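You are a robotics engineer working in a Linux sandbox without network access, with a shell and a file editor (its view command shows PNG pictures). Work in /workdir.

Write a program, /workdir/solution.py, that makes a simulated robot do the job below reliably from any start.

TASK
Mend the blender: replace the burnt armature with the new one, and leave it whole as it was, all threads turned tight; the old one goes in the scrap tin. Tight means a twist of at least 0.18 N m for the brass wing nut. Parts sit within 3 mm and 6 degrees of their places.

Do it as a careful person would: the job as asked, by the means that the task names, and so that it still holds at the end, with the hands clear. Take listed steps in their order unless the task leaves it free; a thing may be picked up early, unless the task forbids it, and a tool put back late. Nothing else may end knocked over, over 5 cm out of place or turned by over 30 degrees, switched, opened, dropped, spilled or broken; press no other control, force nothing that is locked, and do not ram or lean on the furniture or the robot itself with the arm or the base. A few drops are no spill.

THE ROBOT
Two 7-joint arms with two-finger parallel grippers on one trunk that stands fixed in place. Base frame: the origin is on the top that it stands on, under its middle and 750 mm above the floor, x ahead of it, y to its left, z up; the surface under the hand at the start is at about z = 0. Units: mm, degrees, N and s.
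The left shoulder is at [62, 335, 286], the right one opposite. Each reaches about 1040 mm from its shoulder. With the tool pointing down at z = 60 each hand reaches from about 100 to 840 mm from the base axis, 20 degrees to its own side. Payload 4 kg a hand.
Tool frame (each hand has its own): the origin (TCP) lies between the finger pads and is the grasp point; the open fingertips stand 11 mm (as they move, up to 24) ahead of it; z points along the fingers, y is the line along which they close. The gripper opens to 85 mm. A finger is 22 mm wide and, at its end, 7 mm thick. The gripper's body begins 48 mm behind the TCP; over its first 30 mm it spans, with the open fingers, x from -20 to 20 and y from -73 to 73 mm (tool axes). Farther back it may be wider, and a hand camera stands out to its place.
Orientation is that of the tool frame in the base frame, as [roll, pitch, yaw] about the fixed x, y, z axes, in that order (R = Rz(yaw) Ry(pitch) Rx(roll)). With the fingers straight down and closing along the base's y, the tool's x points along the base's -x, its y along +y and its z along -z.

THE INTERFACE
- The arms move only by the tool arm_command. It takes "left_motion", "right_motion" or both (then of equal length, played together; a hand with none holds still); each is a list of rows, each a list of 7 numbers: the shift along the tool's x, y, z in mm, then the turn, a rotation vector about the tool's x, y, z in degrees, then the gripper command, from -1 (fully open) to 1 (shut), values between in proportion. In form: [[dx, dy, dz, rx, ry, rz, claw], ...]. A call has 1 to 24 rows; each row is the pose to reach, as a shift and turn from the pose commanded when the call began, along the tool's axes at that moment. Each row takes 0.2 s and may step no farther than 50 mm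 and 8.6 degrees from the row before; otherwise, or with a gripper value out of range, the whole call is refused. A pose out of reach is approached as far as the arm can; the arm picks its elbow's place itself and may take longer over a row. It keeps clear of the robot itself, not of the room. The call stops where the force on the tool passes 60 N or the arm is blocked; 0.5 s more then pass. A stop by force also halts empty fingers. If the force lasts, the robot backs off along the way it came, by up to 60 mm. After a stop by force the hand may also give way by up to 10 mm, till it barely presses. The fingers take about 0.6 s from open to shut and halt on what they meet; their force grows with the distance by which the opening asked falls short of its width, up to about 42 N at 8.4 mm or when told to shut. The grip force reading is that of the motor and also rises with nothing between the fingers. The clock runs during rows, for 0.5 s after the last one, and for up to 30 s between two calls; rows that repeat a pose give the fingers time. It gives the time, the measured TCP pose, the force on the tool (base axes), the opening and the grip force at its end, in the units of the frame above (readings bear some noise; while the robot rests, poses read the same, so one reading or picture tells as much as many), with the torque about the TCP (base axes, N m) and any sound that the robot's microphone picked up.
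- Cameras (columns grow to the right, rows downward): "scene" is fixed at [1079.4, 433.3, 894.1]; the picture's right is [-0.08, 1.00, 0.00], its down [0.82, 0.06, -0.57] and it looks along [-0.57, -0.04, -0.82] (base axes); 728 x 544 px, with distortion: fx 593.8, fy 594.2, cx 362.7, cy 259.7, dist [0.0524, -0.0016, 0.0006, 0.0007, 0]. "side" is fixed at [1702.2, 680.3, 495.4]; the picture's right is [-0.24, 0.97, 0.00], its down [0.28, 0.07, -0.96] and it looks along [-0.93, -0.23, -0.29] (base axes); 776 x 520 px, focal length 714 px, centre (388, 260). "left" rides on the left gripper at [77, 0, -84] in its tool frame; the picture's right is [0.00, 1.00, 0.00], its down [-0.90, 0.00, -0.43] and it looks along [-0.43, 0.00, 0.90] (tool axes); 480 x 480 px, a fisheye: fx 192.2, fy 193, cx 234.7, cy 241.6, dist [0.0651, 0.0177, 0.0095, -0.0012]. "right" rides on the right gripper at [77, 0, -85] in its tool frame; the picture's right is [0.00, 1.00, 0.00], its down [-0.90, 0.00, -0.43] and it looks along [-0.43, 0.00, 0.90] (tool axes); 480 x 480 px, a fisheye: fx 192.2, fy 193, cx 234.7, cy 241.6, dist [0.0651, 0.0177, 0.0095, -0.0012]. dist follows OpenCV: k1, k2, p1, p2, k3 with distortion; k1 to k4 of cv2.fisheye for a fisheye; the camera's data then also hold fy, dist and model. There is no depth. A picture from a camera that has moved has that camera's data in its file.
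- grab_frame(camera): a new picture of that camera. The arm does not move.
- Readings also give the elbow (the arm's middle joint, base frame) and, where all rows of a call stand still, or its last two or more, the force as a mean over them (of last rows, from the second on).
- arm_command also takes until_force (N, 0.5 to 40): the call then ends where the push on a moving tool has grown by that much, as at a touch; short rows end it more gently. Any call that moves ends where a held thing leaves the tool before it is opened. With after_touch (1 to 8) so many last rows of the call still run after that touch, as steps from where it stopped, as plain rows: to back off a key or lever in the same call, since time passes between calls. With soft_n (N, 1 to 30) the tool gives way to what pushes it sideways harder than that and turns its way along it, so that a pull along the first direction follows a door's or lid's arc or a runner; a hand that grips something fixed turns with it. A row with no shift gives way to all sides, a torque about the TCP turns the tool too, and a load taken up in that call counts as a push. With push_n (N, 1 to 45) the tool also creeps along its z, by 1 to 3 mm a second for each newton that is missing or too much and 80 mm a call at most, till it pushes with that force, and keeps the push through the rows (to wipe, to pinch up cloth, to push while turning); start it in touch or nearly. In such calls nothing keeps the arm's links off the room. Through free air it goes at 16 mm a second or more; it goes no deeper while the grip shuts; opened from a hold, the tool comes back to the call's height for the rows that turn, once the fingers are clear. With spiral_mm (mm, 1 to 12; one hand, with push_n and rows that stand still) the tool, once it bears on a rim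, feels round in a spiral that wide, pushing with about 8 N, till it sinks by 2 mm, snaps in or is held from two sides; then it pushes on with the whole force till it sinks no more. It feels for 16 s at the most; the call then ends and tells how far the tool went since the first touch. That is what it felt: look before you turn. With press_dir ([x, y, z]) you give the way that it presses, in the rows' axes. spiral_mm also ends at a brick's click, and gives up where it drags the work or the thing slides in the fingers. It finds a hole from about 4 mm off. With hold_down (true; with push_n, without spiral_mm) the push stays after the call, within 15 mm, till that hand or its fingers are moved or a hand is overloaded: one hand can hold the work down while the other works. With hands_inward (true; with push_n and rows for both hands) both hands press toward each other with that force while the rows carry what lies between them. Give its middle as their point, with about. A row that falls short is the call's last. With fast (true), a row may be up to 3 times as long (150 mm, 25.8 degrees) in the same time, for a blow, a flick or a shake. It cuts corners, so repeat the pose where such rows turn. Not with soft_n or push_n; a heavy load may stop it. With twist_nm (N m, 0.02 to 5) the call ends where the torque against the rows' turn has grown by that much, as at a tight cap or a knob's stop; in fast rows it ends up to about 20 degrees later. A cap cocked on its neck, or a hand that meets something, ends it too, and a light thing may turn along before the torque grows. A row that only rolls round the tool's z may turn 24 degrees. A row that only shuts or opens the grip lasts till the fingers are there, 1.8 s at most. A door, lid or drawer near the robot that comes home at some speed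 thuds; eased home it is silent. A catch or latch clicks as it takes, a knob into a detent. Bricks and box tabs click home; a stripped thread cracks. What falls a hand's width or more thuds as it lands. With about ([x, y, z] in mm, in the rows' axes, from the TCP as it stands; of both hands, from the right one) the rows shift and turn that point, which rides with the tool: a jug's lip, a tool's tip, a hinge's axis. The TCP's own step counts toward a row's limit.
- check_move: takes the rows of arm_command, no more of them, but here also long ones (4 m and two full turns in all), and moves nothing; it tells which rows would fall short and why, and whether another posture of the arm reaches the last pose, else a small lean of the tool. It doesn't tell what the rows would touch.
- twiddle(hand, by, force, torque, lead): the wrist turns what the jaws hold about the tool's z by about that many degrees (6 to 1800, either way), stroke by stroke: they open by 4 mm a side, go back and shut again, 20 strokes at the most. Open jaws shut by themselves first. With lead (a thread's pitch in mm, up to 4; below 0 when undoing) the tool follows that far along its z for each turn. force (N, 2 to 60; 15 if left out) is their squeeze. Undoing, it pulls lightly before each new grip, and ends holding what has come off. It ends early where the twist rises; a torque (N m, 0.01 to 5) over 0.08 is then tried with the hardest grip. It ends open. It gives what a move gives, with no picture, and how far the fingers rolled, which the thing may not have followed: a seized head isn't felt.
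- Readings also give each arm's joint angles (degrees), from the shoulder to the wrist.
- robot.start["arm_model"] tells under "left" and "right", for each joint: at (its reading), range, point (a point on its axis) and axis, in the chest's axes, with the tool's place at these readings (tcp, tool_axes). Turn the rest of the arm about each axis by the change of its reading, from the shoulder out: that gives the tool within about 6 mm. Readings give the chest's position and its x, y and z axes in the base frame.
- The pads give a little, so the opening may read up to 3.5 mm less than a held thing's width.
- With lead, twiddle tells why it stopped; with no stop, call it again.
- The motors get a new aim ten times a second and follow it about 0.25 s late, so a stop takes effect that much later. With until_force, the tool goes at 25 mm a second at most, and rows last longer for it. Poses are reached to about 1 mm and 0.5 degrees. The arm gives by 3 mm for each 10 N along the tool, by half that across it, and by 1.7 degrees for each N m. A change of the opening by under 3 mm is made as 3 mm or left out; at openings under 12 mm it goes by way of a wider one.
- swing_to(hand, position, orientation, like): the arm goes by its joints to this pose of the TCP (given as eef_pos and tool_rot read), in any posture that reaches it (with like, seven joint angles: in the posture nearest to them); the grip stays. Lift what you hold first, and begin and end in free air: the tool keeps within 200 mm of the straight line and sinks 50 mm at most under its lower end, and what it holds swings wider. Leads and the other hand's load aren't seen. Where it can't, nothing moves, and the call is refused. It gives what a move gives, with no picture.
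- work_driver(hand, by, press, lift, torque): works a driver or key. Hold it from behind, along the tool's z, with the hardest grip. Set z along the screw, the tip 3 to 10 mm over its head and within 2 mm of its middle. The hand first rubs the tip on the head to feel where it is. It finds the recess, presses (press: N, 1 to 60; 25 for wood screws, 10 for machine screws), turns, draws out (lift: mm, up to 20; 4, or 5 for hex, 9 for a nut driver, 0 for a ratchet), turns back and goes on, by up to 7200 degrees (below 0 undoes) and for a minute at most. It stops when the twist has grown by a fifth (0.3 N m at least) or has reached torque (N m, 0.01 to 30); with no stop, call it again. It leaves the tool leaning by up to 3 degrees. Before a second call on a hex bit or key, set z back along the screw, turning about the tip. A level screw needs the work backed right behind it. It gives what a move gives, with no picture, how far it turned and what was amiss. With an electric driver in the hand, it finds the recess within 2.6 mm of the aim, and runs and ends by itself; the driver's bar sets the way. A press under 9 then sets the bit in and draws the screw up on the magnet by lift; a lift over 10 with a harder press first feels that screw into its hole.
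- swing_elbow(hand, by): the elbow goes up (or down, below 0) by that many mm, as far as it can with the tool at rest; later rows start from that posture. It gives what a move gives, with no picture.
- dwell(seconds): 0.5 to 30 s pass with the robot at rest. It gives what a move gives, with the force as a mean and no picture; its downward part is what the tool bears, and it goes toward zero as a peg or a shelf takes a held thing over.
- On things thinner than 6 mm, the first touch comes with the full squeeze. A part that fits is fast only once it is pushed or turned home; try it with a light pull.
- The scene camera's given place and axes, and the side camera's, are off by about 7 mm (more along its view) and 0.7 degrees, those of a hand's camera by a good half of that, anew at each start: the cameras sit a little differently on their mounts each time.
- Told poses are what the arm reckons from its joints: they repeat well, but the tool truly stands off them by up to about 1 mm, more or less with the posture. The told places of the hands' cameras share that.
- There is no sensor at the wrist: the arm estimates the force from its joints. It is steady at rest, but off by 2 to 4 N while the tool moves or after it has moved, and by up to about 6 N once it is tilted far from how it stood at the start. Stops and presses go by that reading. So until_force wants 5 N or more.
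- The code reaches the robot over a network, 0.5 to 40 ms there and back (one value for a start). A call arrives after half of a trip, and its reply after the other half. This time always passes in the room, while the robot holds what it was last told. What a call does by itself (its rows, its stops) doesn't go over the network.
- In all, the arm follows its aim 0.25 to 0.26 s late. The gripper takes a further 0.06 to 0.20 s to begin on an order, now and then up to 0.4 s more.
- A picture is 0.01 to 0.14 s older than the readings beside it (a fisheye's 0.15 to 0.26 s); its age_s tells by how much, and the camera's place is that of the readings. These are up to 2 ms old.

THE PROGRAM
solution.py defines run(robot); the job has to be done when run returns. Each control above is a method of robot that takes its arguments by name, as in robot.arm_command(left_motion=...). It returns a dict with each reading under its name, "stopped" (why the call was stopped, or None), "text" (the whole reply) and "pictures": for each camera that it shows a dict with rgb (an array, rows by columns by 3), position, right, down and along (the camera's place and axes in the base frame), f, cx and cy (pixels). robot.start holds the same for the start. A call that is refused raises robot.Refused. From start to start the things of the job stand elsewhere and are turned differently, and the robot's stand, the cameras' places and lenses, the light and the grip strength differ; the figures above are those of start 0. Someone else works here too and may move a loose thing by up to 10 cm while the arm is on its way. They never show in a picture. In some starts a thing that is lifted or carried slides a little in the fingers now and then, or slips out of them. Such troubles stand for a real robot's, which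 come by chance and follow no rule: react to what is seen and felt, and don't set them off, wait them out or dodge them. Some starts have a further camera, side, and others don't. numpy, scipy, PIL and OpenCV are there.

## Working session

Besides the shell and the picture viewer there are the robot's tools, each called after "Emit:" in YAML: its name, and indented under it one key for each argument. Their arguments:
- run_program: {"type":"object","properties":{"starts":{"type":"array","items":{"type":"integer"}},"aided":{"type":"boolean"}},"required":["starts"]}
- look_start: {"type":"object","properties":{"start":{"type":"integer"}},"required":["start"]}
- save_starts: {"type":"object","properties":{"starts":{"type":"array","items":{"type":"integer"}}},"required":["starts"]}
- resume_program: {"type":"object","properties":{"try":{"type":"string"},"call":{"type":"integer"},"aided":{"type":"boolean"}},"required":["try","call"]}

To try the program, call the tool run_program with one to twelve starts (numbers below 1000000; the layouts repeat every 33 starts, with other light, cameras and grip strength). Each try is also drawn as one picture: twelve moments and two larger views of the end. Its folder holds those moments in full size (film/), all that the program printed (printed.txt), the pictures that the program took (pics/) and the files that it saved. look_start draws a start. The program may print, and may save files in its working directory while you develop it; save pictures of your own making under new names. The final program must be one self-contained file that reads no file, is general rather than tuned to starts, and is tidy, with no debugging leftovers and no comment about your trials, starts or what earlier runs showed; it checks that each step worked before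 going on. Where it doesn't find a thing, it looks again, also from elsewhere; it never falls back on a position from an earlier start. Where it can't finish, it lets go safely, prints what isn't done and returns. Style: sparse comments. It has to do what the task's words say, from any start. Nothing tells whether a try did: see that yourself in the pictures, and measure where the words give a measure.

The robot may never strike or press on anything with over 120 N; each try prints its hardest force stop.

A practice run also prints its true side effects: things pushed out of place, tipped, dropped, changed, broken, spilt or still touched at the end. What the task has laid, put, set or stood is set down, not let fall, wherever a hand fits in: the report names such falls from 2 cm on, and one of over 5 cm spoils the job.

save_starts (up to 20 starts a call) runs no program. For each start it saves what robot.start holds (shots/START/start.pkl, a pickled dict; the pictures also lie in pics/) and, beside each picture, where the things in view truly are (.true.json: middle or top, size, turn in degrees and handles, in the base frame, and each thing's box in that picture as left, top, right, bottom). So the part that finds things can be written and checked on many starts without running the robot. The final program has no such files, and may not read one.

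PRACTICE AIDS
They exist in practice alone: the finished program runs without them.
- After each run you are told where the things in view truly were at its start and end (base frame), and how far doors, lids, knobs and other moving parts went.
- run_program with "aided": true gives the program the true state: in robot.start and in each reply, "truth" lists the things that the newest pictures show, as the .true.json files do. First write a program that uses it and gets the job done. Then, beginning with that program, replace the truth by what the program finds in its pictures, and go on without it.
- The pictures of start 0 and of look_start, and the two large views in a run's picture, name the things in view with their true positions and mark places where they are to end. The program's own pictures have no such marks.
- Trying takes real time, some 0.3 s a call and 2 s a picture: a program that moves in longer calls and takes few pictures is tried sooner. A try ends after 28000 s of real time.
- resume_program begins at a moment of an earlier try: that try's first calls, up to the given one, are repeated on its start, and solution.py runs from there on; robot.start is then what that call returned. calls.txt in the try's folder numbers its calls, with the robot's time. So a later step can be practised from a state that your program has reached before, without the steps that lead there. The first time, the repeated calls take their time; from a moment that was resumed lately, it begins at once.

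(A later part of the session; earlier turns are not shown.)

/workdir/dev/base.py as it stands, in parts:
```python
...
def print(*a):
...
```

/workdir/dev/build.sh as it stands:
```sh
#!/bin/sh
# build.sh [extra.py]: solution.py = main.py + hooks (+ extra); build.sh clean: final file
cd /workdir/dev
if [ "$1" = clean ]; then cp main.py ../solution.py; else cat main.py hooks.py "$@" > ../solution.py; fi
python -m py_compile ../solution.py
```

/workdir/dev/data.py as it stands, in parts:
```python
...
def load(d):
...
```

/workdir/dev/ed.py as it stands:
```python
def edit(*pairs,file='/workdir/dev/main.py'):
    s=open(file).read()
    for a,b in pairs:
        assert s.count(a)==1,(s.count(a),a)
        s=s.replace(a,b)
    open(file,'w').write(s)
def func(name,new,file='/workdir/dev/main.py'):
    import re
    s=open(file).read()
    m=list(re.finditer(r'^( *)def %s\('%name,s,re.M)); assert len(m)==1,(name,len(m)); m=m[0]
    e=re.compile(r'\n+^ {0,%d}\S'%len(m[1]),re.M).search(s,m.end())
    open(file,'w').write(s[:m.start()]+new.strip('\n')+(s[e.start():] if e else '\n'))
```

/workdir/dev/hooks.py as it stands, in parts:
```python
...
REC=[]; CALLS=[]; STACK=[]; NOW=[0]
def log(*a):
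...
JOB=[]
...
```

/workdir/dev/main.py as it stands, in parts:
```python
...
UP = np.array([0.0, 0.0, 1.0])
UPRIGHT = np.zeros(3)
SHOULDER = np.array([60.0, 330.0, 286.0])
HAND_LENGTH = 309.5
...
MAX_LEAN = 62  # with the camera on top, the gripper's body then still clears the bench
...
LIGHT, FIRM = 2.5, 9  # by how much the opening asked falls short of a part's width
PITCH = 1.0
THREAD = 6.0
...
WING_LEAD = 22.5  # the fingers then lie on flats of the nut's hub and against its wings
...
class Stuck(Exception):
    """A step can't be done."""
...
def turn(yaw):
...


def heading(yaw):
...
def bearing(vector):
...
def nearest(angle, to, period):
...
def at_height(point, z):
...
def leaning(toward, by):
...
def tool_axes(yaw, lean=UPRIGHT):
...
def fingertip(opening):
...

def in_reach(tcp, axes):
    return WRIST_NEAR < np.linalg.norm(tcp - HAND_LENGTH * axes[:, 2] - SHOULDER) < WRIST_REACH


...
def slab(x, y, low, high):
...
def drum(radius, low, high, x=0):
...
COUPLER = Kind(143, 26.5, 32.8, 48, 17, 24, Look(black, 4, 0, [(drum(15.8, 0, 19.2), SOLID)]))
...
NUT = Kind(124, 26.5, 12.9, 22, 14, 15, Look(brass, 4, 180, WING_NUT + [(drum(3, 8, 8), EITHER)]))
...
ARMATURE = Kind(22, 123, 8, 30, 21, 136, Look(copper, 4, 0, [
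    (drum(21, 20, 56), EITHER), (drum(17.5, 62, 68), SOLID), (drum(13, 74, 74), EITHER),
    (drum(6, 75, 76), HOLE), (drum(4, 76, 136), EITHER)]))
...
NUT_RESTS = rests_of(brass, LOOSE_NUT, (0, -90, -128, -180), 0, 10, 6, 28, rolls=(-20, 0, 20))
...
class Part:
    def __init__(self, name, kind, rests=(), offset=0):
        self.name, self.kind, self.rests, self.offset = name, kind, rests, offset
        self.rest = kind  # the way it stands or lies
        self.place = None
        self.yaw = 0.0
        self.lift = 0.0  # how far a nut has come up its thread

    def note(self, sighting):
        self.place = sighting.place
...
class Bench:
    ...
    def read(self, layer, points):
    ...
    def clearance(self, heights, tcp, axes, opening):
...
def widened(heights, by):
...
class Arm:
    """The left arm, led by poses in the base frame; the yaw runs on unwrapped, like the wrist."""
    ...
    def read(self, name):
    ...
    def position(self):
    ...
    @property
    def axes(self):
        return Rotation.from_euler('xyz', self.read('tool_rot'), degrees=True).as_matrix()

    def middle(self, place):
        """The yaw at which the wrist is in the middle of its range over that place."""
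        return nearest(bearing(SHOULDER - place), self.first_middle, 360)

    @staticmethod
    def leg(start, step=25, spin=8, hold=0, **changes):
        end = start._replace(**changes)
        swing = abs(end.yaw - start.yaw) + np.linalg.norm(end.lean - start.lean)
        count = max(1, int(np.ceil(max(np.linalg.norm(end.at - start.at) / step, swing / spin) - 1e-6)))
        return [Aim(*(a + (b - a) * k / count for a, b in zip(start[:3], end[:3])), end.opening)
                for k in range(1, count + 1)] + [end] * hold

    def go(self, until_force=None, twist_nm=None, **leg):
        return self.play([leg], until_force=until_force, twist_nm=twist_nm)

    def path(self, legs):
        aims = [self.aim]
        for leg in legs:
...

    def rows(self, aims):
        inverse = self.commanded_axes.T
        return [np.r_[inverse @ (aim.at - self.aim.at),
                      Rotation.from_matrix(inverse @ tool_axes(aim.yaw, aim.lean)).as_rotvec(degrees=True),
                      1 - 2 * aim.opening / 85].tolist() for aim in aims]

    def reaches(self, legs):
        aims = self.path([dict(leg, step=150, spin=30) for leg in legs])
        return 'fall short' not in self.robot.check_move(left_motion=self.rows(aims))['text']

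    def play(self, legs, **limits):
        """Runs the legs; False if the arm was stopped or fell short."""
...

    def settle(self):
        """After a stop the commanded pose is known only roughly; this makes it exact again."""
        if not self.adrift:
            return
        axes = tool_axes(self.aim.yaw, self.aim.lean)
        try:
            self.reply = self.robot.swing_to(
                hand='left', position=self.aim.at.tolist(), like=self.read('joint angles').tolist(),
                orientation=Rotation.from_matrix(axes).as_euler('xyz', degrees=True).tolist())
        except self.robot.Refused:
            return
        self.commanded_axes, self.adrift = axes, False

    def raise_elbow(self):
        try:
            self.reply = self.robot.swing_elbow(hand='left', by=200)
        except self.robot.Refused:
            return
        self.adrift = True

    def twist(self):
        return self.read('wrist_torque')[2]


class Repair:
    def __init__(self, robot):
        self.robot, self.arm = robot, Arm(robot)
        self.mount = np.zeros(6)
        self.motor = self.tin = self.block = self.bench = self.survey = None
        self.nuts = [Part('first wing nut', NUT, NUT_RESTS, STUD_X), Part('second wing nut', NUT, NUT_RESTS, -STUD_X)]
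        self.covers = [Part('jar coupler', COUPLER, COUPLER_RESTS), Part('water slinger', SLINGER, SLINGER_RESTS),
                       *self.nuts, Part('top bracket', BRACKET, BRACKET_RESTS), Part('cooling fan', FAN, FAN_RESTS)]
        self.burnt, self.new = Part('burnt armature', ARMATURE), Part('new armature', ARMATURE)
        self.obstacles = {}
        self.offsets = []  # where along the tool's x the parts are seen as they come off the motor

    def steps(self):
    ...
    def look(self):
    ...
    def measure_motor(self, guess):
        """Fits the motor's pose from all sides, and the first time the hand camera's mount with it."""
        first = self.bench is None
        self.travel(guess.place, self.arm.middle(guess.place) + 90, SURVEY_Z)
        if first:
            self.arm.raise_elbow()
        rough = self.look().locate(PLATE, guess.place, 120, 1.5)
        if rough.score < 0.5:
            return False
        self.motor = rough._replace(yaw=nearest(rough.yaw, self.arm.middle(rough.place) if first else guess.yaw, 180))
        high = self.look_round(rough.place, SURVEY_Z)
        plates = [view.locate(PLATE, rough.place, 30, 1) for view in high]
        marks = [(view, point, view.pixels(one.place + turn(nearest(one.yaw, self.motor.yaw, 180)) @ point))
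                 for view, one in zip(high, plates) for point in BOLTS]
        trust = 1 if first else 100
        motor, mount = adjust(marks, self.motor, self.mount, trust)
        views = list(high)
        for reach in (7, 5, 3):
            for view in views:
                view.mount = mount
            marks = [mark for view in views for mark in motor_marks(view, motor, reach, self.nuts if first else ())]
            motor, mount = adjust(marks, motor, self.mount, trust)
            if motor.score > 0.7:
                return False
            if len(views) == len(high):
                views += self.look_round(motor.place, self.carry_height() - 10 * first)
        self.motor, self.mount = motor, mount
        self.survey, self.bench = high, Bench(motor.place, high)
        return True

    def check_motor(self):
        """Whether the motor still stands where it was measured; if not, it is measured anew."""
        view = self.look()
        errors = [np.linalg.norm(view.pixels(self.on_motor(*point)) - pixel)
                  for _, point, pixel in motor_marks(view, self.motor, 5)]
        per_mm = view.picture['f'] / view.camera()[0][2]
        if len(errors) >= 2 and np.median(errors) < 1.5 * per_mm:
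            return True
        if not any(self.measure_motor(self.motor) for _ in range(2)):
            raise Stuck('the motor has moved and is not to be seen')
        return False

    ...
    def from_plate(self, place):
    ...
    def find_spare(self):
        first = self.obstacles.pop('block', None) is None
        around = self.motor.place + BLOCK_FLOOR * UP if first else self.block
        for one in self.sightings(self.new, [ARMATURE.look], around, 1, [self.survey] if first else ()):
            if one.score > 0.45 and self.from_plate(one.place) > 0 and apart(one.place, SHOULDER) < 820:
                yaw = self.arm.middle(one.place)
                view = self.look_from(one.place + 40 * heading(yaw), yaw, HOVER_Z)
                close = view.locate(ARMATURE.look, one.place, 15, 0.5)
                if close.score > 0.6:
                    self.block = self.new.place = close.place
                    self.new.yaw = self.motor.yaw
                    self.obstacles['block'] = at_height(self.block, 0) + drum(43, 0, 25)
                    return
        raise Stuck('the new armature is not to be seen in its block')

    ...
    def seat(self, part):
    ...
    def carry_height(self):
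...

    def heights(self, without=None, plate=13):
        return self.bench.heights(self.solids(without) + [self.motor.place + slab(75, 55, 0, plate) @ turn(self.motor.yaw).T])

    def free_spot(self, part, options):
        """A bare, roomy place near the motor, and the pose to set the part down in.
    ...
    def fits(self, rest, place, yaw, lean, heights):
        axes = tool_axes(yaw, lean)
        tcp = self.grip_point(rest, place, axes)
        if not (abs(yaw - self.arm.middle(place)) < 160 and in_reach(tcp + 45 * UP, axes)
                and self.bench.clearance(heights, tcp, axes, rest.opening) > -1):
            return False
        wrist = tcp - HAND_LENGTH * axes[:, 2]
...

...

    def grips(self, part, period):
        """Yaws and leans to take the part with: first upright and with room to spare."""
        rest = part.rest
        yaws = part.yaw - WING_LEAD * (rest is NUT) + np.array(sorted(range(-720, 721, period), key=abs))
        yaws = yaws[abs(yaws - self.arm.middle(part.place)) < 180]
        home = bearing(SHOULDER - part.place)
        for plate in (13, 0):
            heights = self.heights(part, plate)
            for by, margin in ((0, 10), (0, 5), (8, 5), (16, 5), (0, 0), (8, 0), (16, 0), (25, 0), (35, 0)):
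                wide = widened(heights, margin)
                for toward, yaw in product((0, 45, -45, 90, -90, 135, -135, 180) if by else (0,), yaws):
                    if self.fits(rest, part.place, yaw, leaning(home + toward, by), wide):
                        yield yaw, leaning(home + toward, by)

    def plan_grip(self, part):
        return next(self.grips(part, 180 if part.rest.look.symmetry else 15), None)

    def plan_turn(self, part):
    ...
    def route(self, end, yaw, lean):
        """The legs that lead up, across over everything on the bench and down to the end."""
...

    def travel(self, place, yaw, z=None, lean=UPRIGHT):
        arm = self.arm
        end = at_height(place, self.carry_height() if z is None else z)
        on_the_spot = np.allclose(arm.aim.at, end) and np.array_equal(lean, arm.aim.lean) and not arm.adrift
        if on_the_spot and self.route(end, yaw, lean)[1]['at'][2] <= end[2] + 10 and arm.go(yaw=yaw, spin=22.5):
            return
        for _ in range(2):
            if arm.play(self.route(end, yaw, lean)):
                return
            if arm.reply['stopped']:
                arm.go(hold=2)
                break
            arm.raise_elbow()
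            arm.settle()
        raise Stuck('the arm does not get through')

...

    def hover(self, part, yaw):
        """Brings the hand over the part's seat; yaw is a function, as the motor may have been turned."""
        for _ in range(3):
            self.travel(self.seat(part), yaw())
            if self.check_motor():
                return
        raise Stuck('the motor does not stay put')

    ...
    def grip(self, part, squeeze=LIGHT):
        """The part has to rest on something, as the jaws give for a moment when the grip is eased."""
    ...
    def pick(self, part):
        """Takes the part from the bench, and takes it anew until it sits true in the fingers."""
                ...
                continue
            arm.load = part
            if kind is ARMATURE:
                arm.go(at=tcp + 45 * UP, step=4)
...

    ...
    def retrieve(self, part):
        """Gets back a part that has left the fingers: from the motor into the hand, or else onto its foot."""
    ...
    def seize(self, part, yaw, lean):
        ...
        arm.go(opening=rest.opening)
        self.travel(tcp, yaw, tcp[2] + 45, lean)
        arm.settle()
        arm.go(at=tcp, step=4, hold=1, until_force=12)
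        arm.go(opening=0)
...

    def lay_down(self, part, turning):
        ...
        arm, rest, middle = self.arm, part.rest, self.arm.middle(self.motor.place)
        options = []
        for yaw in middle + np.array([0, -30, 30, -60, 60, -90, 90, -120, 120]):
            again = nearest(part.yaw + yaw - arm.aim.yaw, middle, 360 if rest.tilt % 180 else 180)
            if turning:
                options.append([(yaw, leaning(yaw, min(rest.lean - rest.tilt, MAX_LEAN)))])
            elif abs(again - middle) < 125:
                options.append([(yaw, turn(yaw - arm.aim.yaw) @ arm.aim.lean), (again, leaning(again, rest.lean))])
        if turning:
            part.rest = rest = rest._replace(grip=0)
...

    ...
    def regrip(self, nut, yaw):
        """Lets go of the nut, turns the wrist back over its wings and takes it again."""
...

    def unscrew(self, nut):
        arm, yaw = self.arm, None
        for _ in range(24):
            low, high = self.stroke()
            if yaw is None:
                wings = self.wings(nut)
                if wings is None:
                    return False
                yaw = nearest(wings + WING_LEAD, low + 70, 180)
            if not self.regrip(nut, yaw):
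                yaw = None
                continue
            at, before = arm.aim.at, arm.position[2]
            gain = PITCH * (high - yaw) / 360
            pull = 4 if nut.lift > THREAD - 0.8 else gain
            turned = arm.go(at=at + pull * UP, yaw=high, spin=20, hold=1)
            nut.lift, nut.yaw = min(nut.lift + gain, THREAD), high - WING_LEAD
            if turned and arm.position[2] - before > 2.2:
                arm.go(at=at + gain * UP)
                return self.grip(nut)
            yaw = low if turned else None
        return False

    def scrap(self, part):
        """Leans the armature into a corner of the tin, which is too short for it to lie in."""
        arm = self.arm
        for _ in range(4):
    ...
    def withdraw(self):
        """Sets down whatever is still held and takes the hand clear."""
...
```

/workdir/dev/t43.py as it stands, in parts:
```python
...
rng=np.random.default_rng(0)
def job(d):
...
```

```bash
cd /workdir/dev && cp main.py main_v4.py && python - <<'EOF'
from ed import *
func('rows','''
    def rows(self, aims):
        inverse, rows = self.commanded_axes.T, []
        for aim in aims:
            spin = Rotation.from_matrix(inverse @ tool_axes(aim.yaw, aim.lean)).as_rotvec(degrees=True)
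            if rows and np.linalg.norm(spin - rows[-1][3:6]) > 180:
                spin *= 1 - 360 / np.linalg.norm(spin)
            rows.append(np.r_[inverse @ (aim.at - self.aim.at), spin, 1 - 2 * aim.opening / 85].tolist())
        return rows
''')
func('raise_elbow','''
    def raise_elbow(self):
        """Turning the wrist makes the elbow drift sideways, toward the wall or the trunk."""
        wrist = self.position - HAND_LENGTH * self.axes[:, 2]
        if abs((self.read('elbow') - SHOULDER) @ heading(bearing(wrist - SHOULDER) + 90)) > 120:
            with suppress(self.robot.Refused):
                self.reply = self.robot.swing_elbow(hand='left', by=300)
                self.adrift = True
        self.settle()
''')
func('settle','''
    def settle(self):
        """After a stop the commanded pose is known only roughly; this makes it exact again."""
        axes = tool_axes(self.aim.yaw, self.aim.lean)
        if self.adrift:
            with suppress(self.robot.Refused):
                self.reply = self.robot.swing_to(
                    hand='left', position=self.aim.at.tolist(), like=self.read('joint angles').tolist(),
                    orientation=Rotation.from_matrix(axes).as_euler('xyz', degrees=True).tolist())
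                self.commanded_axes, self.adrift = axes, False
''')
func('travel','''
    def travel(self, place, yaw, z=None, lean=UPRIGHT):
        arm = self.arm
        end = at_height(place, self.carry_height() if z is None else z)
        for _ in range(2):
            arm.raise_elbow()
            if arm.play(self.route(end, yaw, lean)):
                return arm.raise_elbow()
            if arm.reply['stopped']:
                arm.go(hold=2)
                break
        raise Stuck('the arm does not get through')
''')
func('hover','''
    def hover(self, part, yaw):
        """Brings the hand over the part's seat; yaw is a function, as the motor may have been turned."""
        self.travel(self.seat(part), yaw())
        while not self.check_motor():
            self.travel(self.seat(part), yaw())
''')
func('heights','''
    def heights(self, without=None, low_things=True):
        solids = self.solids(without)
        if low_things:
            solids.append(self.motor.place + slab(75, 55, 0, 13) @ turn(self.motor.yaw).T)
            if self.block is not None:
                solids.append(at_height(self.block, 0) + drum(43, 0, 25))
        return self.bench.heights(solids)
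''')
func('grip_point','''
    @staticmethod
    def grip_point(kind, place, axes):
        reach = fingertip(kind.width)
        return place + UP * max(kind.grip - reach, dip(kind.opening, axes) + 1) - reach * axes[:, 2]
''')
func('grips','''
    def grips(self, part, period):
        """Yaws and leans to take the part with: first upright and with room to spare."""
        rest = part.rest
        yaws = part.yaw - WING_LEAD * (rest is NUT) + np.array(sorted(range(-720, 721, period), key=abs))
        yaws = yaws[abs(yaws - self.arm.middle(part.place)) < 180]
        home = bearing(SHOULDER - part.place)
        for low_things in (True, False):
            heights = self.heights(part, low_things)
            for by, margin in ((0, 10), (0, 5), (8, 5), (16, 5), (0, 0), (8, 0), (16, 0), (25, 0), (35, 0)):
                wide = widened(heights, margin)
                for toward, yaw in product((0, 45, -45, 90, -90, 135, -135, 180) if by else (0,), yaws):
                    lean = leaning(home + toward, by)
                    deep = dip(rest.opening, tool_axes(yaw, lean)) < rest.height / 2
                    if deep and self.fits(rest, part.place, yaw, lean, wide):
                        yield yaw, lean
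''')
func('unscrew','''
    def unscrew(self, nut):
        """Turns the nut up its stud, near the top with a light pull; a loose one is first only pulled."""
        arm, yaw = self.arm, None
        for stroke in range(24):
            low, high = self.stroke()
            if yaw is None:
                wings = self.wings(nut)
                if wings is None:
                    return False
                yaw = nearest(wings + WING_LEAD, low + 70, 180)
            if not self.regrip(nut, yaw):
                yaw = None
                continue
            at, before = arm.aim.at, arm.position[2]
            end = yaw if nut.loose and not stroke else high
            gain = PITCH * (end - yaw) / 360
            pull = 4 if nut.lift > THREAD - 0.8 else gain
            turned = arm.go(at=at + pull * UP, yaw=end, spin=20, hold=1)
            nut.lift, nut.yaw = min(nut.lift + gain, THREAD), end - WING_LEAD
            if turned and arm.position[2] - before > 2.2:
                arm.go(at=at + gain * UP)
                return self.grip(nut)
            yaw = low if turned and end == high else None
        return False
''')
edit(('''def in_reach(tcp''','''def dip(opening, axes):
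    """How far the fingers' lowest corner lies under the point midway between their tips."""
    return 11 * abs(axes[2, 0]) + (opening / 2 + 7) * abs(axes[2, 1])


def in_reach(tcp'''),
('''come up its thread
''','''come up its thread
        self.loose = False  # it has been off the motor
'''),
('''        if first:
            self.arm.raise_elbow()
''',''),
('''        if not any(self.measure_motor(self.motor) for _ in range(2)):
            raise Stuck('the motor has moved and is not to be seen')
''','''        self.shifts += 1
        if self.shifts > 5:
            raise Stuck('the motor does not stay put')
        if not any(self.measure_motor(self.motor) for _ in range(2)):
            raise Stuck('the motor has moved and is not to be seen')
'''),
('''        self.obstacles = {}
''','''        self.obstacles = {}
        self.shifts = 0  # how often the motor was found out of its place
'''),
("at_height(self.block, 0) + drum(43, 0, 25)\n                    return","at_height(self.block, 0) + drum(30, 0, 25)\n                    return"),
('''        self.travel(tcp, yaw, tcp[2] + 45, lean)
        arm.settle()
''','''        self.travel(tcp, yaw, tcp[2] + 45, lean)
'''),
('''        options = []
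        for yaw in middle''','''        goal = -90 if part.kind is NUT and rest.tilt < -90 else 0  # from its wings, a nut is first laid on its side
        options = []
        for yaw in middle'''),
("min(rest.lean - rest.tilt, MAX_LEAN)","min(rest.lean + goal - rest.tilt, MAX_LEAN)"),
('''                options.append([(yaw, turn(yaw - arm.aim.yaw) @ arm.aim.lean), (again, leaning(again, rest.lean))])
''','''                options.append([(yaw, turn(yaw - arm.aim.yaw) @ arm.aim.lean)]
                               + [(again + off, leaning(again + off, rest.lean)) for off in (-8, 8)])
'''),
('''        arm.load = part
        arm.go(at=at_height(arm.aim.at, self.carry_height()), step=7)''','''        arm.load, part.loose = part, True
        arm.go(at=at_height(arm.aim.at, self.carry_height()), step=7)'''),
('''            return False
        if part.kind is COUPLER and self.grip(part, FIRM):''','''            return False
        if part.loose:
            return self.grip(part, FIRM)
        if part.kind is COUPLER and self.grip(part, FIRM):'''),
)
EOF
python -c "import main" && python t43.py 0 | tail -8 | cut -c1-600; grep -n "def send" -A28 x3.py | head -5; cat x3.py | head -50
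```

```text
[(('bracket', -80, 2), 1), (('bracket', -80, 3), 3), (('bracket', 0, 1), 5), (('bracket', 0, 2), 3), (('coupler', -180, 4), 1), (('coupler', -180, 5), 3), (('coupler', -90, 2), 3), (('coupler', -90, 3), 3), (('coupler', 0, 2), 2), (('ing fan', -180, 2), 1), (('ing fan', -180, 3), 1), (('ing fan', -139, 2), 1), (('ing fan', -139, 3), 6), (('ing fan', 0, 2), 3), (('ing nut', -180, 4), 1), (('ing nut', -180, 5), 1), (('ing nut', -180, 6), 1), (('ing nut', -180, 7), 1), (('ing nut', -128, 3), 1), (('ing nut', -128, 4), 1), (('ing nut', -128, 5), 2), (('ing nut', -90, 2), 3), (('ing nut', -90, 3), 

import zlib
RNG=[None]; DONE=set()
def drop(s,part):
    arm,kind=s.arm,part.kind; DONE.add(part.name)
    if RNG[0] is None: RNG[0]=np.random.default_rng(zlib.crc32(s.robot.start['pictures']['left']['rgb'].tobytes()))
    rng=RNG[0]
    m=arm.middle(s.motor.place); keep=part.rest; part.rest=kind._replace(radius=30)
    spot,yaw,_=s.free_spot(part,[[(m+a,UPRIGHT)] for a in rng.uniform(-80,80,3)]); part.rest=keep
    if rng.random()<0.3 and kind is not ARMATURE: spot=s.on_motor(-95,rng.uniform(-40,20),0)
    toward=m+rng.uniform(-70,70)
    by=rng.uniform(10,25) if kind is ARMATURE else 20 if kind is BRACKET else rng.uniform(35,60)
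    lean=leaning(toward,by); z=kind.grip+rng.uniform(15,70)*(0.2 if kind is ARMATURE else 1); H=widened(s.heights(part),15)
    while s.bench.clearance(H,at_height(spot,z),tool_axes(yaw,lean),kind.opening+10)<5: z+=5
    s.travel(spot,yaw,z,lean)
    arm.load=None; arm.go(opening=kind.opening+10); arm.go(at=arm.aim.at+60*UP); log('DROP',part.name,'%.0f %.0f'%(by,z),spot)
    raise Slipped('dropped')
_park,_scrap,_hover=Repair.park,Repair.scrap,Repair.hover
Repair.park=lambda s,p:_park(s,p) if p.name in DONE else drop(s,p)
Repair.scrap=lambda s,p:_scrap(s,p) if p.name in DONE else drop(s,p)
Repair.hover=lambda s,p,y:_hover(s,p,y) if p is not s.new or p.name in DONE else drop(s,p)
_steps=Repair.steps
def guard(s,f,a):
    try: f(*a); log('RESULT ok',a[0].name)
    except (Stuck,Slipped,s.robot.Refused) as e:
        log('RESULT FAILED',a[0].name,repr(e)); builtins.print('FAILED',e); s.withdraw(); s.arm.go(lean=UPRIGHT)
Repair.steps=lambda s:_steps(s)[:3]+[(n,guard,(s,f,a)) for n,f,a in _steps(s)[3:11]]Traceback (most recent call last):
  File "<stdin>", line 53, in <module>
  File "/workdir/dev/ed.py", line 10, in func
    m=list(re.finditer(r'^( *)def %s\('%name,s,re.M)); assert len(m)==1,(name,len(m)); m=m[0]
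                                                              ^^^^^^^^^
AssertionError: ('heights', 2)
```

```bash
cd /workdir/dev && python - <<'EOF'
from ed import *
edit(('''    def heights(self, without=None, plate=13):
        return self.bench.heights(self.solids(without) + [self.motor.place + slab(75, 55, 0, plate) @ turn(self.motor.yaw).T])
''','''    def heights(self, without=None, low_things=True):
        solids = self.solids(without)
        if low_things:
            solids.append(self.motor.place + slab(75, 55, 0, 13) @ turn(self.motor.yaw).T)
            if self.block is not None:
                solids.append(at_height(self.block, 0) + drum(43, 0, 25))
        return self.bench.heights(solids)
'''),('''                return arm.raise_elbow()
''','''                arm.raise_elbow()
                return
'''))
func('grip_point','''
    def grip_point(kind, place, axes):
        reach = fingertip(kind.width)
        return place + UP * max(kind.grip - reach, dip(kind.opening, axes) + 1) - reach * axes[:, 2]
''')
func('grips','''
    def grips(self, part, period):
        """Yaws and leans to take the part with: first upright and with room to spare."""
        rest = part.rest
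        yaws = part.yaw - WING_LEAD * (rest is NUT) + np.array(sorted(range(-720, 721, period), key=abs))
        yaws = yaws[abs(yaws - self.arm.middle(part.place)) < 180]
        home = bearing(SHOULDER - part.place)
        for low_things in (True, False):
            heights = self.heights(part, low_things)
            for by, margin in ((0, 10), (0, 5), (8, 5), (16, 5), (0, 0), (8, 0), (16, 0), (25, 0), (35, 0)):
                wide = widened(heights, margin)
                for toward, yaw in product((0, 45, -45, 90, -90, 135, -135, 180) if by else (0,), yaws):
                    lean = leaning(home + toward, by)
                    deep = dip(rest.opening, tool_axes(yaw, lean)) < rest.height / 2
                    if deep and self.fits(rest, part.place, yaw, lean, wide):
                        yield yaw, lean
''')
func('unscrew','''
    def unscrew(self, nut):
        """Turns the nut up its stud, near the top with a light pull; a loose one is first only pulled."""
        arm, yaw = self.arm, None
        for stroke in range(24):
            low, high = self.stroke()
            if yaw is None:
                wings = self.wings(nut)
                if wings is None:
                    return False
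                yaw = nearest(wings + WING_LEAD, low + 70, 180)
            if not self.regrip(nut, yaw):
                yaw = None
                continue
            at, before = arm.aim.at, arm.position[2]
            end = yaw if nut.loose and not stroke else high
            gain = PITCH * (end - yaw) / 360
            pull = 4 if nut.lift > THREAD - 0.8 else gain
            turned = arm.go(at=at + pull * UP, yaw=end, spin=20, hold=1)
            nut.lift, nut.yaw = min(nut.lift + gain, THREAD), end - WING_LEAD
            if turned and arm.position[2] - before > 2.2:
                arm.go(at=at + gain * UP)
                return self.grip(nut)
            yaw = low if turned and end == high else None
        return False
''')
edit(('''def in_reach(tcp''','''def dip(opening, axes):
    """How far the fingers' lowest corner lies under the point midway between their tips."""
    return 11 * abs(axes[2, 0]) + (opening / 2 + 7) * abs(axes[2, 1])


def in_reach(tcp'''),
('''come up its thread
''','''come up its thread
        self.loose = False  # it has been off the motor
'''),
('''        if first:
            self.arm.raise_elbow()
''',''),
('''        if not any(self.measure_motor(self.motor) for _ in range(2)):
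            raise Stuck('the motor has moved and is not to be seen')
''','''        self.shifts += 1
        if self.shifts > 5:
            raise Stuck('the motor does not stay put')
        if not any(self.measure_motor(self.motor) for _ in range(2)):
            raise Stuck('the motor has moved and is not to be seen')
'''),
('''        self.obstacles = {}
''','''        self.obstacles = {}
        self.shifts = 0  # how often the motor was found out of its place
'''),
("at_height(self.block, 0) + drum(43, 0, 25)\n                    return","at_height(self.block, 0) + drum(30, 0, 25)\n                    return"),
('''        self.travel(tcp, yaw, tcp[2] + 45, lean)
        arm.settle()
''','''        self.travel(tcp, yaw, tcp[2] + 45, lean)
'''),
('''        options = []
        for yaw in middle''','''        goal = -90 if part.kind is NUT and rest.tilt < -90 else 0  # from its wings, a nut is first laid on its side
        options = []
        for yaw in middle'''),
("min(rest.lean - rest.tilt, MAX_LEAN)","min(rest.lean + goal - rest.tilt, MAX_LEAN)"),
('''                options.append([(yaw, turn(yaw - arm.aim.yaw) @ arm.aim.lean), (again, leaning(again, rest.lean))])
''','''                options.append([(yaw, turn(yaw - arm.aim.yaw) @ arm.aim.lean)]
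                               + [(again + off, leaning(again + off, rest.lean)) for off in (-8, 8)])
'''),
('''        arm.load = part
        arm.go(at=at_height(arm.aim.at, self.carry_height()), step=7)''','''        arm.load, part.loose = part, True
        arm.go(at=at_height(arm.aim.at, self.carry_height()), step=7)'''),
('''            return False
        if part.kind is COUPLER and self.grip(part, FIRM):''','''            return False
        if part.loose:
            return self.grip(part, FIRM)
        if part.kind is COUPLER and self.grip(part, FIRM):'''),
)
EOF
python -c "import main" && python t43.py 0 | tail -8 | cut -c1-200
cat > x7.py <<'EOF'

import zlib
RNG=[None]; PLAN={}; LOST=set()
_send=Arm.send
def send(arm,aims,limits):
    if arm.load and PLAN.get('part') is arm.load and not any(x.startswith('stand_up') for x in STACK):
        dur=0.2*len(aims)+0.5
        if PLAN['t']<dur:
            k=min(int(PLAN['t']/0.2),len(aims),21); PLAN.clear()
            aims=aims[:k]+[a._replace(opening=float(arm.read('opening'))+5) for a in (aims+[aims[-1]]*3)[k:k+3]]
            log('DROP',arm.load.name,STACK[-1].split()[0],aims[-2].at)
        else: PLAN['t']-=dur
    return _send(arm,aims,limits)
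Arm.send=send
_steps=Repair.steps
def guard(s,f,a,plan=True):
    part=a[0]
    if RNG[0] is None: RNG[0]=np.random.default_rng(zlib.crc32(s.robot.start['pictures']['left']['rgb'].tobytes()))
    if part.name in LOST:
        if plan: raise Stuck('lost')
        return
    PLAN.clear()
    if plan and part.kind is not ARMATURE: PLAN.update(part=part,t=RNG[0].uniform(1,10.5))
    try: f(*a); log('RESULT ok',part.name)
    except (Stuck,Slipped,s.robot.Refused) as e:
        PLAN.clear(); LOST.add(part.name); s.withdraw(); s.arm.go(lean=UPRIGHT); s.look()
        log('RESULT FAILED',part.name,str(e),[(t['centre'],t['tilt']) for t in REC[-1]['truth'] or [] if part.name.split()[-1] in t['name']])
def topple(part):
    s=JOB[0]; arm=s.arm; rng=RNG[0]; s.pick(part)
    m=arm.middle(s.motor.place); part.rest=NUT._replace(radius=30)
    spot,yaw,_=s.free_spot(part,[[(m+a,UPRIGHT)] for a in rng.uniform(60,100,3)*rng.choice([-1,1])]); part.rest=NUT
    lean=leaning(nearest(yaw+22.5+90,m,180),58); z=45; H=widened(s.heights(part),15)
    while s.bench.clearance(H,at_height(spot,z),tool_axes(yaw,lean),32)<5: z+=5
    s.travel(spot,yaw,z,lean); arm.load=None; arm.go(opening=32); arm.go(at=arm.aim.at+60*UP); log('DROP',part.name,'topple',at_height(spot,z))
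    s.retrieve(part)
def steps(s):
    L=[(n,guard,(s,f,a)) for n,f,a in _steps(s)[3:]]
    return _steps(s)[:3]+L[:3]+[('topple',guard,(s,topple,(s.nuts[0],),False))]+L[3:]
Repair.steps=steps
EOF
./build.sh x7.py
```

```text
tart17 first wing nut -128 uv [14. 57.  0.] n 1 the hand cannot get at the first wing nut 0s
tart23 second wing nut -90 uv [84. -0.  0.] n 1 the hand cannot get at the second wing nut 0s
[(('bracket', -80, 2), 1), (('bracket', -80, 3), 3), (('bracket', 0, 1), 5), (('bracket', 0, 2), 3), (('coupler', -180, 4), 1), (('coupler', -180, 5), 3), (('coupler', -90, 2), 3), (('coupler', -90, 3
```

```bash
cd /workdir/dev && cat > t47.py <<'EOF'
from t43 import *
d=list(S)[0]; J=job(d); p=J.nuts[0]
for v in range(85,-86,-10):
    row=''
    for u in range(-105,106,10):
        if abs(u)<58 and abs(v)<48: row+='  # '; continue
        p.place=J.motor.place+turn(45)@[u,v,0]; p.place[2]=8*(J.from_plate(p.place)<0); p.yaw=0
        p.rest=NUT_RESTS[2]._replace(opening=42)
        g=next(J.grips(p,15),None)
        row+='  . ' if g is None else '%2d/%1d'%(np.linalg.norm(g[1])+.5,min(9,dip(42,tool_axes(*g))))
    print('%4d'%v,row)
EOF
python t47.py
```

```text
  85  0/0 0/0 0/0 0/0 0/0 0/0 0/0 0/0 0/0 0/0 0/0 0/0 0/0 0/0 0/0 0/0 0/0 0/0 0/0 0/0 0/0 0/0
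  75  0/0 0/0 0/0 0/0 0/0 0/0 0/0 0/0 0/0 0/0 0/0 0/0 0/0 0/0 0/0 0/0 0/0 0/0 0/0 0/0 0/0 0/0
  65  0/0 0/0 0/0 0/0 0/0 8/2 8/3 8/4 8/2 8/2 8/2 8/2 8/2 8/2 8/4 8/4 8/3 0/0 0/0 0/0 0/0 0/0
  55  0/0 0/0 8/4 0/0 8/3 8/416/416/316/5  . 16/516/5  . 16/516/316/316/5 8/4 8/4 0/0 0/0 0/0
  45  0/0 0/016/4 8/3 8/3  #   #   #   #   #   #   #   #   #   #   #   # 16/5 8/416/3 0/0 0/0
  35  0/0 0/0 8/3 8/316/6  #   #   #   #   #   #   #   #   #   #   #   # 16/516/5 8/4 8/4 0/0
  25  0/0 8/3 8/3 8/416/6  #   #   #   #   #   #   #   #   #   #   #   #   .  8/4 8/216/5 0/0
  15  0/0 8/3 8/316/6  .   #   #   #   #   #   #   #   #   #   #   #   #   .   .  8/3 8/2 8/3
   5  0/0 8/316/316/4  .   #   #   #   #   #   #   #   #   #   #   #   #   . 16/4  .  8/3 8/4
  -5  0/0 8/316/325/5  .   #   #   #   #   #   #   #   #   #   #   #   #   .   .   .  8/2 8/2
 -15  0/0 8/3 8/116/4  .   #   #   #   #   #   #   #   #   #   #   #   #   .   .   .  8/3 8/4
 -25  0/0 8/3 8/116/6  .   #   #   #   #   #   #   #   #   #   #   #   #   .  8/4 8/1 8/4 8/4
 -35  0/0 0/0 8/1 8/216/4  #   #   #   #   #   #   #   #   #   #   #   #  8/3 8/4 8/3 8/4 8/3
 -45  0/0 0/0 0/0 8/4 8/2  #   #   #   #   #   #   #   #   #   #   #   #  8/3 8/3 0/0 0/0 0/0
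 -55  8/4 0/0 8/4 0/0 8/3 8/216/516/516/4  . 16/416/4  . 16/416/316/416/6 8/4 8/4 0/0 0/0 0/0
 -65  8/4 8/2 0/0 0/0 0/025/6 8/4 8/4 8/3 8/2 8/3 8/3 8/3 8/3 8/3 8/4 8/4 0/0 0/0 0/0 0/0 0/0
 -75   .  8/3 8/4 0/0 0/0 8/4 0/0 0/0 0/0 0/0 0/0 0/0 0/0 0/0 0/0 0/0 0/0 0/0 0/0 0/0 0/0 0/0
 -85   .  8/1 8/4 0/0 0/0 0/0 0/0 0/0 0/0 0/0 0/0 0/0 0/0 0/0 0/0 0/0 0/0 0/0 0/0 0/0 0/0 0/0
```

```bash
cd /workdir/dev && python - <<'EOF'
from ed import *
edit(("for low_things in (True, False):","for low_things, depth in ((True, 0.5), (False, 0.3)):"),("< rest.height / 2\n","< rest.height * (1 - depth)\n"))
EOF
./build.sh x7.py
```

```text
(no output)
```

Emit:
run_program:
  starts: [8,9,10,11,12,13,14,15]
  aided: true

```text
start 8: the program ran to its end; ended at 1613 s after 800 calls; force stops 0; side effects: none; picture: runs/026_start8/film.png
truly, at the start (base frame, mm): new armature middle [409.0, 376.0, 78.0], turned 58.0 degrees; cream cooling fan middle [595.0, 494.0, 106.0], turned 45.0 degrees; top bracket middle [595.0, 494.0, 108.0], turned 45.0 degrees; red water slinger middle [595.0, 494.0, 138.0], turned 45.0 degrees; black jar coupler middle [595.0, 494.0, 155.0], turned 45.0 degrees; brass wing nut middle [571.0, 470.0, 132.0], turned 45.0 degrees; brass wing nut middle [619.0, 518.0, 132.0], turned 45.0 degrees; burnt armature middle [595.0, 494.0, 90.0], turned 45.0 degrees; mixer tray top [771.0, 657.0, 4.0], turned 45.0 degrees; blender leaflet middle [456.0, 741.0, 133.0], turned 25.0 degrees; blender motor frame middle [595.0, 494.0, 69.0], turned 45.0 degrees; wooden armature block middle [409.0, 376.0, 12.0], turned 58.0 degrees; scrap tin middle [771.0, 657.0, 40.0], turned 45.0 degrees
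truly, at the end (base frame, mm): new armature middle [595.0, 494.0, 90.0], turned 57.0 degrees; cream cooling fan middle [594.0, 494.0, 106.0], turned 69.0 degrees; top bracket middle [363.0, 532.0, 24.0], turned 25.0 degrees; red water slinger middle [653.0, 392.0, 5.0], turned -44.0 degrees; black jar coupler middle [517.0, 577.0, 12.0], turned 135.0 degrees; brass wing nut middle [529.0, 367.0, 8.0], turned 58.0 degrees; brass wing nut middle [431.0, 589.0, 6.0], turned 75.0 degrees; burnt armature middle [750.0, 654.0, 54.0], turned 66.0 degrees; mixer tray top [771.0, 657.0, 4.0], turned 45.0 degrees; wooden armature block middle [409.0, 376.0, 12.0], turned 58.0 degrees
Stopped: lost. Not done: fit the second wing nut; fit the first wing nut; fit the water slinger; fit the jar coupler.

start 9: the program ran to its end; ended at 3124 s after 1979 calls; force stops 0; side effects: none; picture: runs/026_start9/film.png
truly, at the start (base frame, mm): new armature middle [459.0, 257.0, 78.0], turned 31.0 degrees; cream cooling fan middle [595.0, 494.0, 106.0], turned 45.0 degrees; top bracket middle [595.0, 494.0, 108.0], turned 45.0 degrees; red water slinger middle [595.0, 494.0, 138.0], turned 45.0 degrees; black jar coupler middle [595.0, 494.0, 155.0], turned 45.0 degrees; brass wing nut middle [571.0, 470.0, 132.0], turned 45.0 degrees; brass wing nut middle [619.0, 518.0, 132.0], turned 45.0 degrees; burnt armature middle [595.0, 494.0, 90.0], turned 45.0 degrees; mixer tray top [771.0, 657.0, 4.0], turned 45.0 degrees; blender leaflet middle [465.0, 698.0, 133.0], turned 55.0 degrees; blender motor frame middle [595.0, 494.0, 69.0], turned 45.0 degrees; wooden armature block middle [459.0, 257.0, 12.0], turned 31.0 degrees
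truly, at the end (base frame, mm): 
Stopped: lost. Not done: fit the first wing nut; fit the water slinger; fit the jar coupler.

start 10: the program ran to its end; ended at 1331 s after 765 calls; force stops 0; side effects: none; picture: runs/026_start10/film.png
truly, at the start (base frame, mm): new armature middle [471.0, 243.0, 78.0], turned 60.0 degrees; cream cooling fan middle [595.0, 494.0, 106.0], turned 45.0 degrees; top bracket middle [595.0, 494.0, 108.0], turned 45.0 degrees; red water slinger middle [595.0, 494.0, 138.0], turned 45.0 degrees; black jar coupler middle [595.0, 494.0, 155.0], turned 45.0 degrees; brass wing nut middle [571.0, 470.0, 132.0], turned 45.0 degrees; brass wing nut middle [619.0, 518.0, 132.0], turned 45.0 degrees; burnt armature middle [595.0, 494.0, 90.0], turned 45.0 degrees; mixer tray top [771.0, 657.0, 4.0], turned 45.0 degrees; wooden armature block middle [471.0, 243.0, 12.0], turned 60.0 degrees; blender motor frame middle [595.0, 494.0, 69.0], turned 45.0 degrees; blender leaflet middle [430.0, 780.0, 133.0], turned 52.0 degrees
truly, at the end (base frame, mm): new armature middle [595.0, 494.0, 90.0], turned 59.0 degrees; cream cooling fan middle [596.0, 494.0, 106.0], turned 45.0 degrees; top bracket middle [596.0, 494.0, 108.0], turned 45.0 degrees; red water slinger middle [514.0, 569.0, 5.0], turned 135.0 degrees; black jar coupler middle [647.0, 384.0, 12.0], turned -120.0 degrees; brass wing nut middle [619.0, 518.0, 132.0], turned -140.0 degrees; brass wing nut middle [570.0, 624.0, 8.0], turned 97.0 degrees; burnt armature middle [750.0, 654.0, 54.0], turned 32.0 degrees; mixer tray top [771.0, 657.0, 4.0], turned 46.0 degrees; blender motor frame middle [595.0, 494.0, 69.0], turned 45.0 degrees; scrap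 tin middle [771.0, 657.0, 40.0], turned 46.0 degrees; blender leaflet middle [430.0, 780.0, 133.0], turned 52.0 degrees; wooden armature block middle [471.0, 243.0, 12.0], turned 60.0 degrees; brown bottle fuse middle [860.0, 774.0, 25.0], turned 45.0 degrees; green bottle fuse middle [902.0, 731.0, 25.0], turned 45.0 degrees
Stopped: lost. Not done: fit the first wing nut; fit the water slinger; fit the jar coupler.

start 11: the program ran to its end; ended at 2076 s after 1076 calls; force stops 0; side effects: none; picture: runs/026_start11/film.png
truly, at the start (base frame, mm): new armature middle [414.0, 367.0, 78.0], turned 25.0 degrees; cream cooling fan middle [595.0, 494.0, 106.0], turned 45.0 degrees; top bracket middle [595.0, 494.0, 108.0], turned 45.0 degrees; red water slinger middle [595.0, 494.0, 138.0], turned 45.0 degrees; black jar coupler middle [595.0, 494.0, 155.0], turned 45.0 degrees; brass wing nut middle [571.0, 470.0, 132.0], turned 45.0 degrees; brass wing nut middle [619.0, 518.0, 132.0], turned 45.0 degrees; burnt armature middle [595.0, 494.0, 90.0], turned 45.0 degrees; mixer tray top [771.0, 657.0, 4.0], turned 45.0 degrees; blender leaflet middle [431.0, 683.0, 133.0], turned 49.0 degrees; wooden armature block middle [414.0, 367.0, 12.0], turned 25.0 degrees; blender motor frame middle [595.0, 494.0, 69.0], turned 45.0 degrees
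truly, at the end (base frame, mm): new armature middle [595.0, 495.0, 90.0], turned 25.0 degrees; cream cooling fan middle [595.0, 494.0, 106.0], turned 37.0 degrees; top bracket middle [595.0, 495.0, 108.0], turned -135.0 degrees; red water slinger middle [595.0, 495.0, 138.0], turned 39.0 degrees; black jar coupler middle [596.0, 495.0, 155.0], turned 46.0 degrees; brass wing nut middle [619.0, 518.0, 132.0], turned -135.0 degrees; brass wing nut middle [571.0, 470.0, 132.0], turned 55.0 degrees; burnt armature middle [745.0, 655.0, 56.0], turned 62.0 degrees; mixer tray top [771.0, 657.0, 4.0], turned 46.0 degrees; blender motor frame middle [595.0, 494.0, 69.0], turned 45.0 degrees; blender leaflet middle [431.0, 683.0, 133.0], turned 49.0 degrees; scrap tin middle [771.0, 657.0, 40.0], turned 46.0 degrees; wooden armature block middle [414.0, 367.0, 12.0], turned 25.0 degrees
The blender is mended.

start 12: the program ran to its end; ended at 2641 s after 1294 calls; force stops 0; side effects: mixer slinger on the floor; picture: runs/026_start12/film.png
truly, at the start (base frame, mm): new armature middle [425.0, 360.0, 78.0], turned 69.0 degrees; cream cooling fan middle [595.0, 494.0, 106.0], turned 45.0 degrees; top bracket middle [595.0, 494.0, 108.0], turned 45.0 degrees; red water slinger middle [595.0, 494.0, 138.0], turned 45.0 degrees; black jar coupler middle [595.0, 494.0, 155.0], turned 45.0 degrees; brass wing nut middle [571.0, 470.0, 132.0], turned 45.0 degrees; brass wing nut middle [619.0, 518.0, 132.0], turned 45.0 degrees; burnt armature middle [595.0, 494.0, 90.0], turned 45.0 degrees; mixer tray top [771.0, 657.0, 4.0], turned 45.0 degrees; blender leaflet middle [434.0, 691.0, 133.0], turned 30.0 degrees; blender motor frame middle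 [595.0, 494.0, 69.0], turned 45.0 degrees; wooden armature block middle [425.0, 360.0, 12.0], turned 69.0 degrees
truly, at the end (base frame, mm): new armature middle [595.0, 494.0, 90.0], turned 69.0 degrees; cream cooling fan middle [595.0, 494.0, 106.0], turned 30.0 degrees; top bracket middle [428.0, 350.0, 35.0], turned 128.0 degrees; red water slinger middle [1011.0, 739.0, -745.0], turned -108.0 degrees; black jar coupler middle [712.0, 422.0, 12.0], turned -13.0 degrees; brass wing nut middle [571.0, 470.0, 132.0], turned -94.0 degrees; brass wing nut middle [337.0, 512.0, 6.0], turned 18.0 degrees; burnt armature middle [747.0, 653.0, 55.0], turned 56.0 degrees; mixer tray top [770.0, 656.0, 4.0], turned 47.0 degrees; blender motor frame middle [595.0, 494.0, 69.0], turned 45.0 degrees; blender leaflet middle [434.0, 691.0, 133.0], turned 30.0 degrees; wooden armature block middle [422.0, 362.0, 12.0], turned 67.0 degrees; scrap tin middle [770.0, 656.0, 40.0], turned 47.0 degrees
Stopped: lost. Not done: fit the water slinger; fit the jar coupler.

start 13: the program ran to its end; ended at 1697 s after 850 calls; force stops 0; side effects: none; picture: runs/026_start13/film.png
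truly, at the start (base frame, mm): new armature middle [464.0, 254.0, 78.0], turned 15.0 degrees; cream cooling fan middle [595.0, 494.0, 106.0], turned 45.0 degrees; top bracket middle [595.0, 494.0, 108.0], turned 45.0 degrees; red water slinger middle [595.0, 494.0, 138.0], turned 45.0 degrees; black jar coupler middle [595.0, 494.0, 155.0], turned 45.0 degrees; brass wing nut middle [571.0, 470.0, 132.0], turned 45.0 degrees; brass wing nut middle [619.0, 518.0, 132.0], turned 45.0 degrees; burnt armature middle [595.0, 494.0, 90.0], turned 45.0 degrees; mixer tray top [771.0, 657.0, 4.0], turned 45.0 degrees; blender leaflet middle [373.0, 747.0, 133.0], turned 55.0 degrees; wooden armature block middle [464.0, 254.0, 12.0], turned 15.0 degrees; blender motor frame middle [595.0, 494.0, 69.0], turned 45.0 degrees
truly, at the end (base frame, mm): new armature middle [595.0, 494.0, 90.0], turned 14.0 degrees; cream cooling fan middle [595.0, 494.0, 106.0], turned 41.0 degrees; top bracket middle [595.0, 494.0, 108.0], turned 45.0 degrees; red water slinger middle [649.0, 397.0, 5.0], turned -44.0 degrees; black jar coupler middle [510.0, 570.0, 12.0], turned 131.0 degrees; brass wing nut middle [475.0, 411.0, 8.0], turned -152.0 degrees; brass wing nut middle [566.0, 625.0, 6.0], turned -73.0 degrees; burnt armature middle [746.0, 656.0, 54.0], turned 67.0 degrees; mixer tray top [767.0, 657.0, 4.0], turned 45.0 degrees; blender motor frame middle [595.0, 494.0, 69.0], turned 45.0 degrees; scrap tin middle [767.0, 657.0, 40.0], turned 45.0 degrees; blender leaflet middle [373.0, 747.0, 133.0], turned 55.0 degrees; wooden armature block middle [464.0, 254.0, 12.0], turned 15.0 degrees
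Stopped: lost. Not done: fit the second wing nut; fit the first wing nut; fit the water slinger; fit the jar coupler.

start 14: the program ran to its end; ended at 1257 s after 681 calls; force stops 0; side effects: none; picture: runs/026_start14/film.png
truly, at the start (base frame, mm): new armature middle [410.0, 353.0, 78.0], turned 47.0 degrees; cream cooling fan middle [595.0, 494.0, 106.0], turned 45.0 degrees; top bracket middle [595.0, 494.0, 108.0], turned 45.0 degrees; red water slinger middle [595.0, 494.0, 138.0], turned 45.0 degrees; black jar coupler middle [595.0, 494.0, 155.0], turned 45.0 degrees; brass wing nut middle [571.0, 470.0, 132.0], turned 45.0 degrees; brass wing nut middle [619.0, 518.0, 132.0], turned 45.0 degrees; burnt armature middle [595.0, 494.0, 90.0], turned 45.0 degrees; mixer tray top [771.0, 657.0, 4.0], turned 45.0 degrees; wooden armature block middle [410.0, 353.0, 12.0], turned 47.0 degrees; blender motor frame middle [595.0, 494.0, 69.0], turned 45.0 degrees; blender leaflet middle [391.0, 791.0, 133.0], turned 34.0 degrees
truly, at the end (base frame, mm): new armature middle [595.0, 494.0, 90.0], turned 47.0 degrees; cream cooling fan middle [595.0, 494.0, 106.0], turned -32.0 degrees; top bracket middle [595.0, 495.0, 108.0], turned 44.0 degrees; red water slinger middle [512.0, 389.0, 5.0], turned -5.0 degrees; black jar coupler middle [655.0, 399.0, 12.0], turned -43.0 degrees; brass wing nut middle [403.0, 619.0, 8.0], turned 64.0 degrees; brass wing nut middle [619.0, 519.0, 132.0], turned 3.0 degrees; burnt armature middle [758.0, 652.0, 50.0], turned 39.0 degrees; mixer tray top [770.0, 657.0, 4.0], turned 46.0 degrees; blender motor frame middle [595.0, 495.0, 69.0], turned 45.0 degrees; scrap tin middle [770.0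, 657.0, 40.0], turned 46.0 degrees; wooden armature block middle [410.0, 353.0, 12.0], turned 47.0 degrees; blender leaflet middle [391.0, 791.0, 133.0], turned 34.0 degrees; brown bottle fuse middle [860.0, 774.0, 25.0], turned 45.0 degrees
Stopped: lost. Not done: fit the first wing nut; fit the water slinger; fit the jar coupler.

start 15: the program ran to its end; ended at 1540 s after 809 calls; force stops 0; side effects: none; picture: runs/026_start15/film.png
truly, at the start (base frame, mm): new armature middle [400.0, 338.0, 78.0], turned 79.0 degrees; cream cooling fan middle [595.0, 494.0, 106.0], turned 45.0 degrees; top bracket middle [595.0, 494.0, 108.0], turned 45.0 degrees; red water slinger middle [595.0, 494.0, 138.0], turned 45.0 degrees; black jar coupler middle [595.0, 494.0, 155.0], turned 45.0 degrees; brass wing nut middle [571.0, 470.0, 132.0], turned 45.0 degrees; brass wing nut middle [619.0, 518.0, 132.0], turned 45.0 degrees; burnt armature middle [595.0, 494.0, 90.0], turned 45.0 degrees; mixer tray top [771.0, 657.0, 4.0], turned 45.0 degrees; blender leaflet middle [385.0, 612.0, 133.0], turned 45.0 degrees; blender motor frame middle [595.0, 494.0, 69.0], turned 45.0 degrees; wooden armature block middle [400.0, 338.0, 12.0], turned 79.0 degrees
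truly, at the end (base frame, mm): 
Stopped: lost. Not done: fit the cooling fan; fit the top bracket; fit the second wing nut; fit the first wing nut; fit the water slinger; fit the jar coupler.
```

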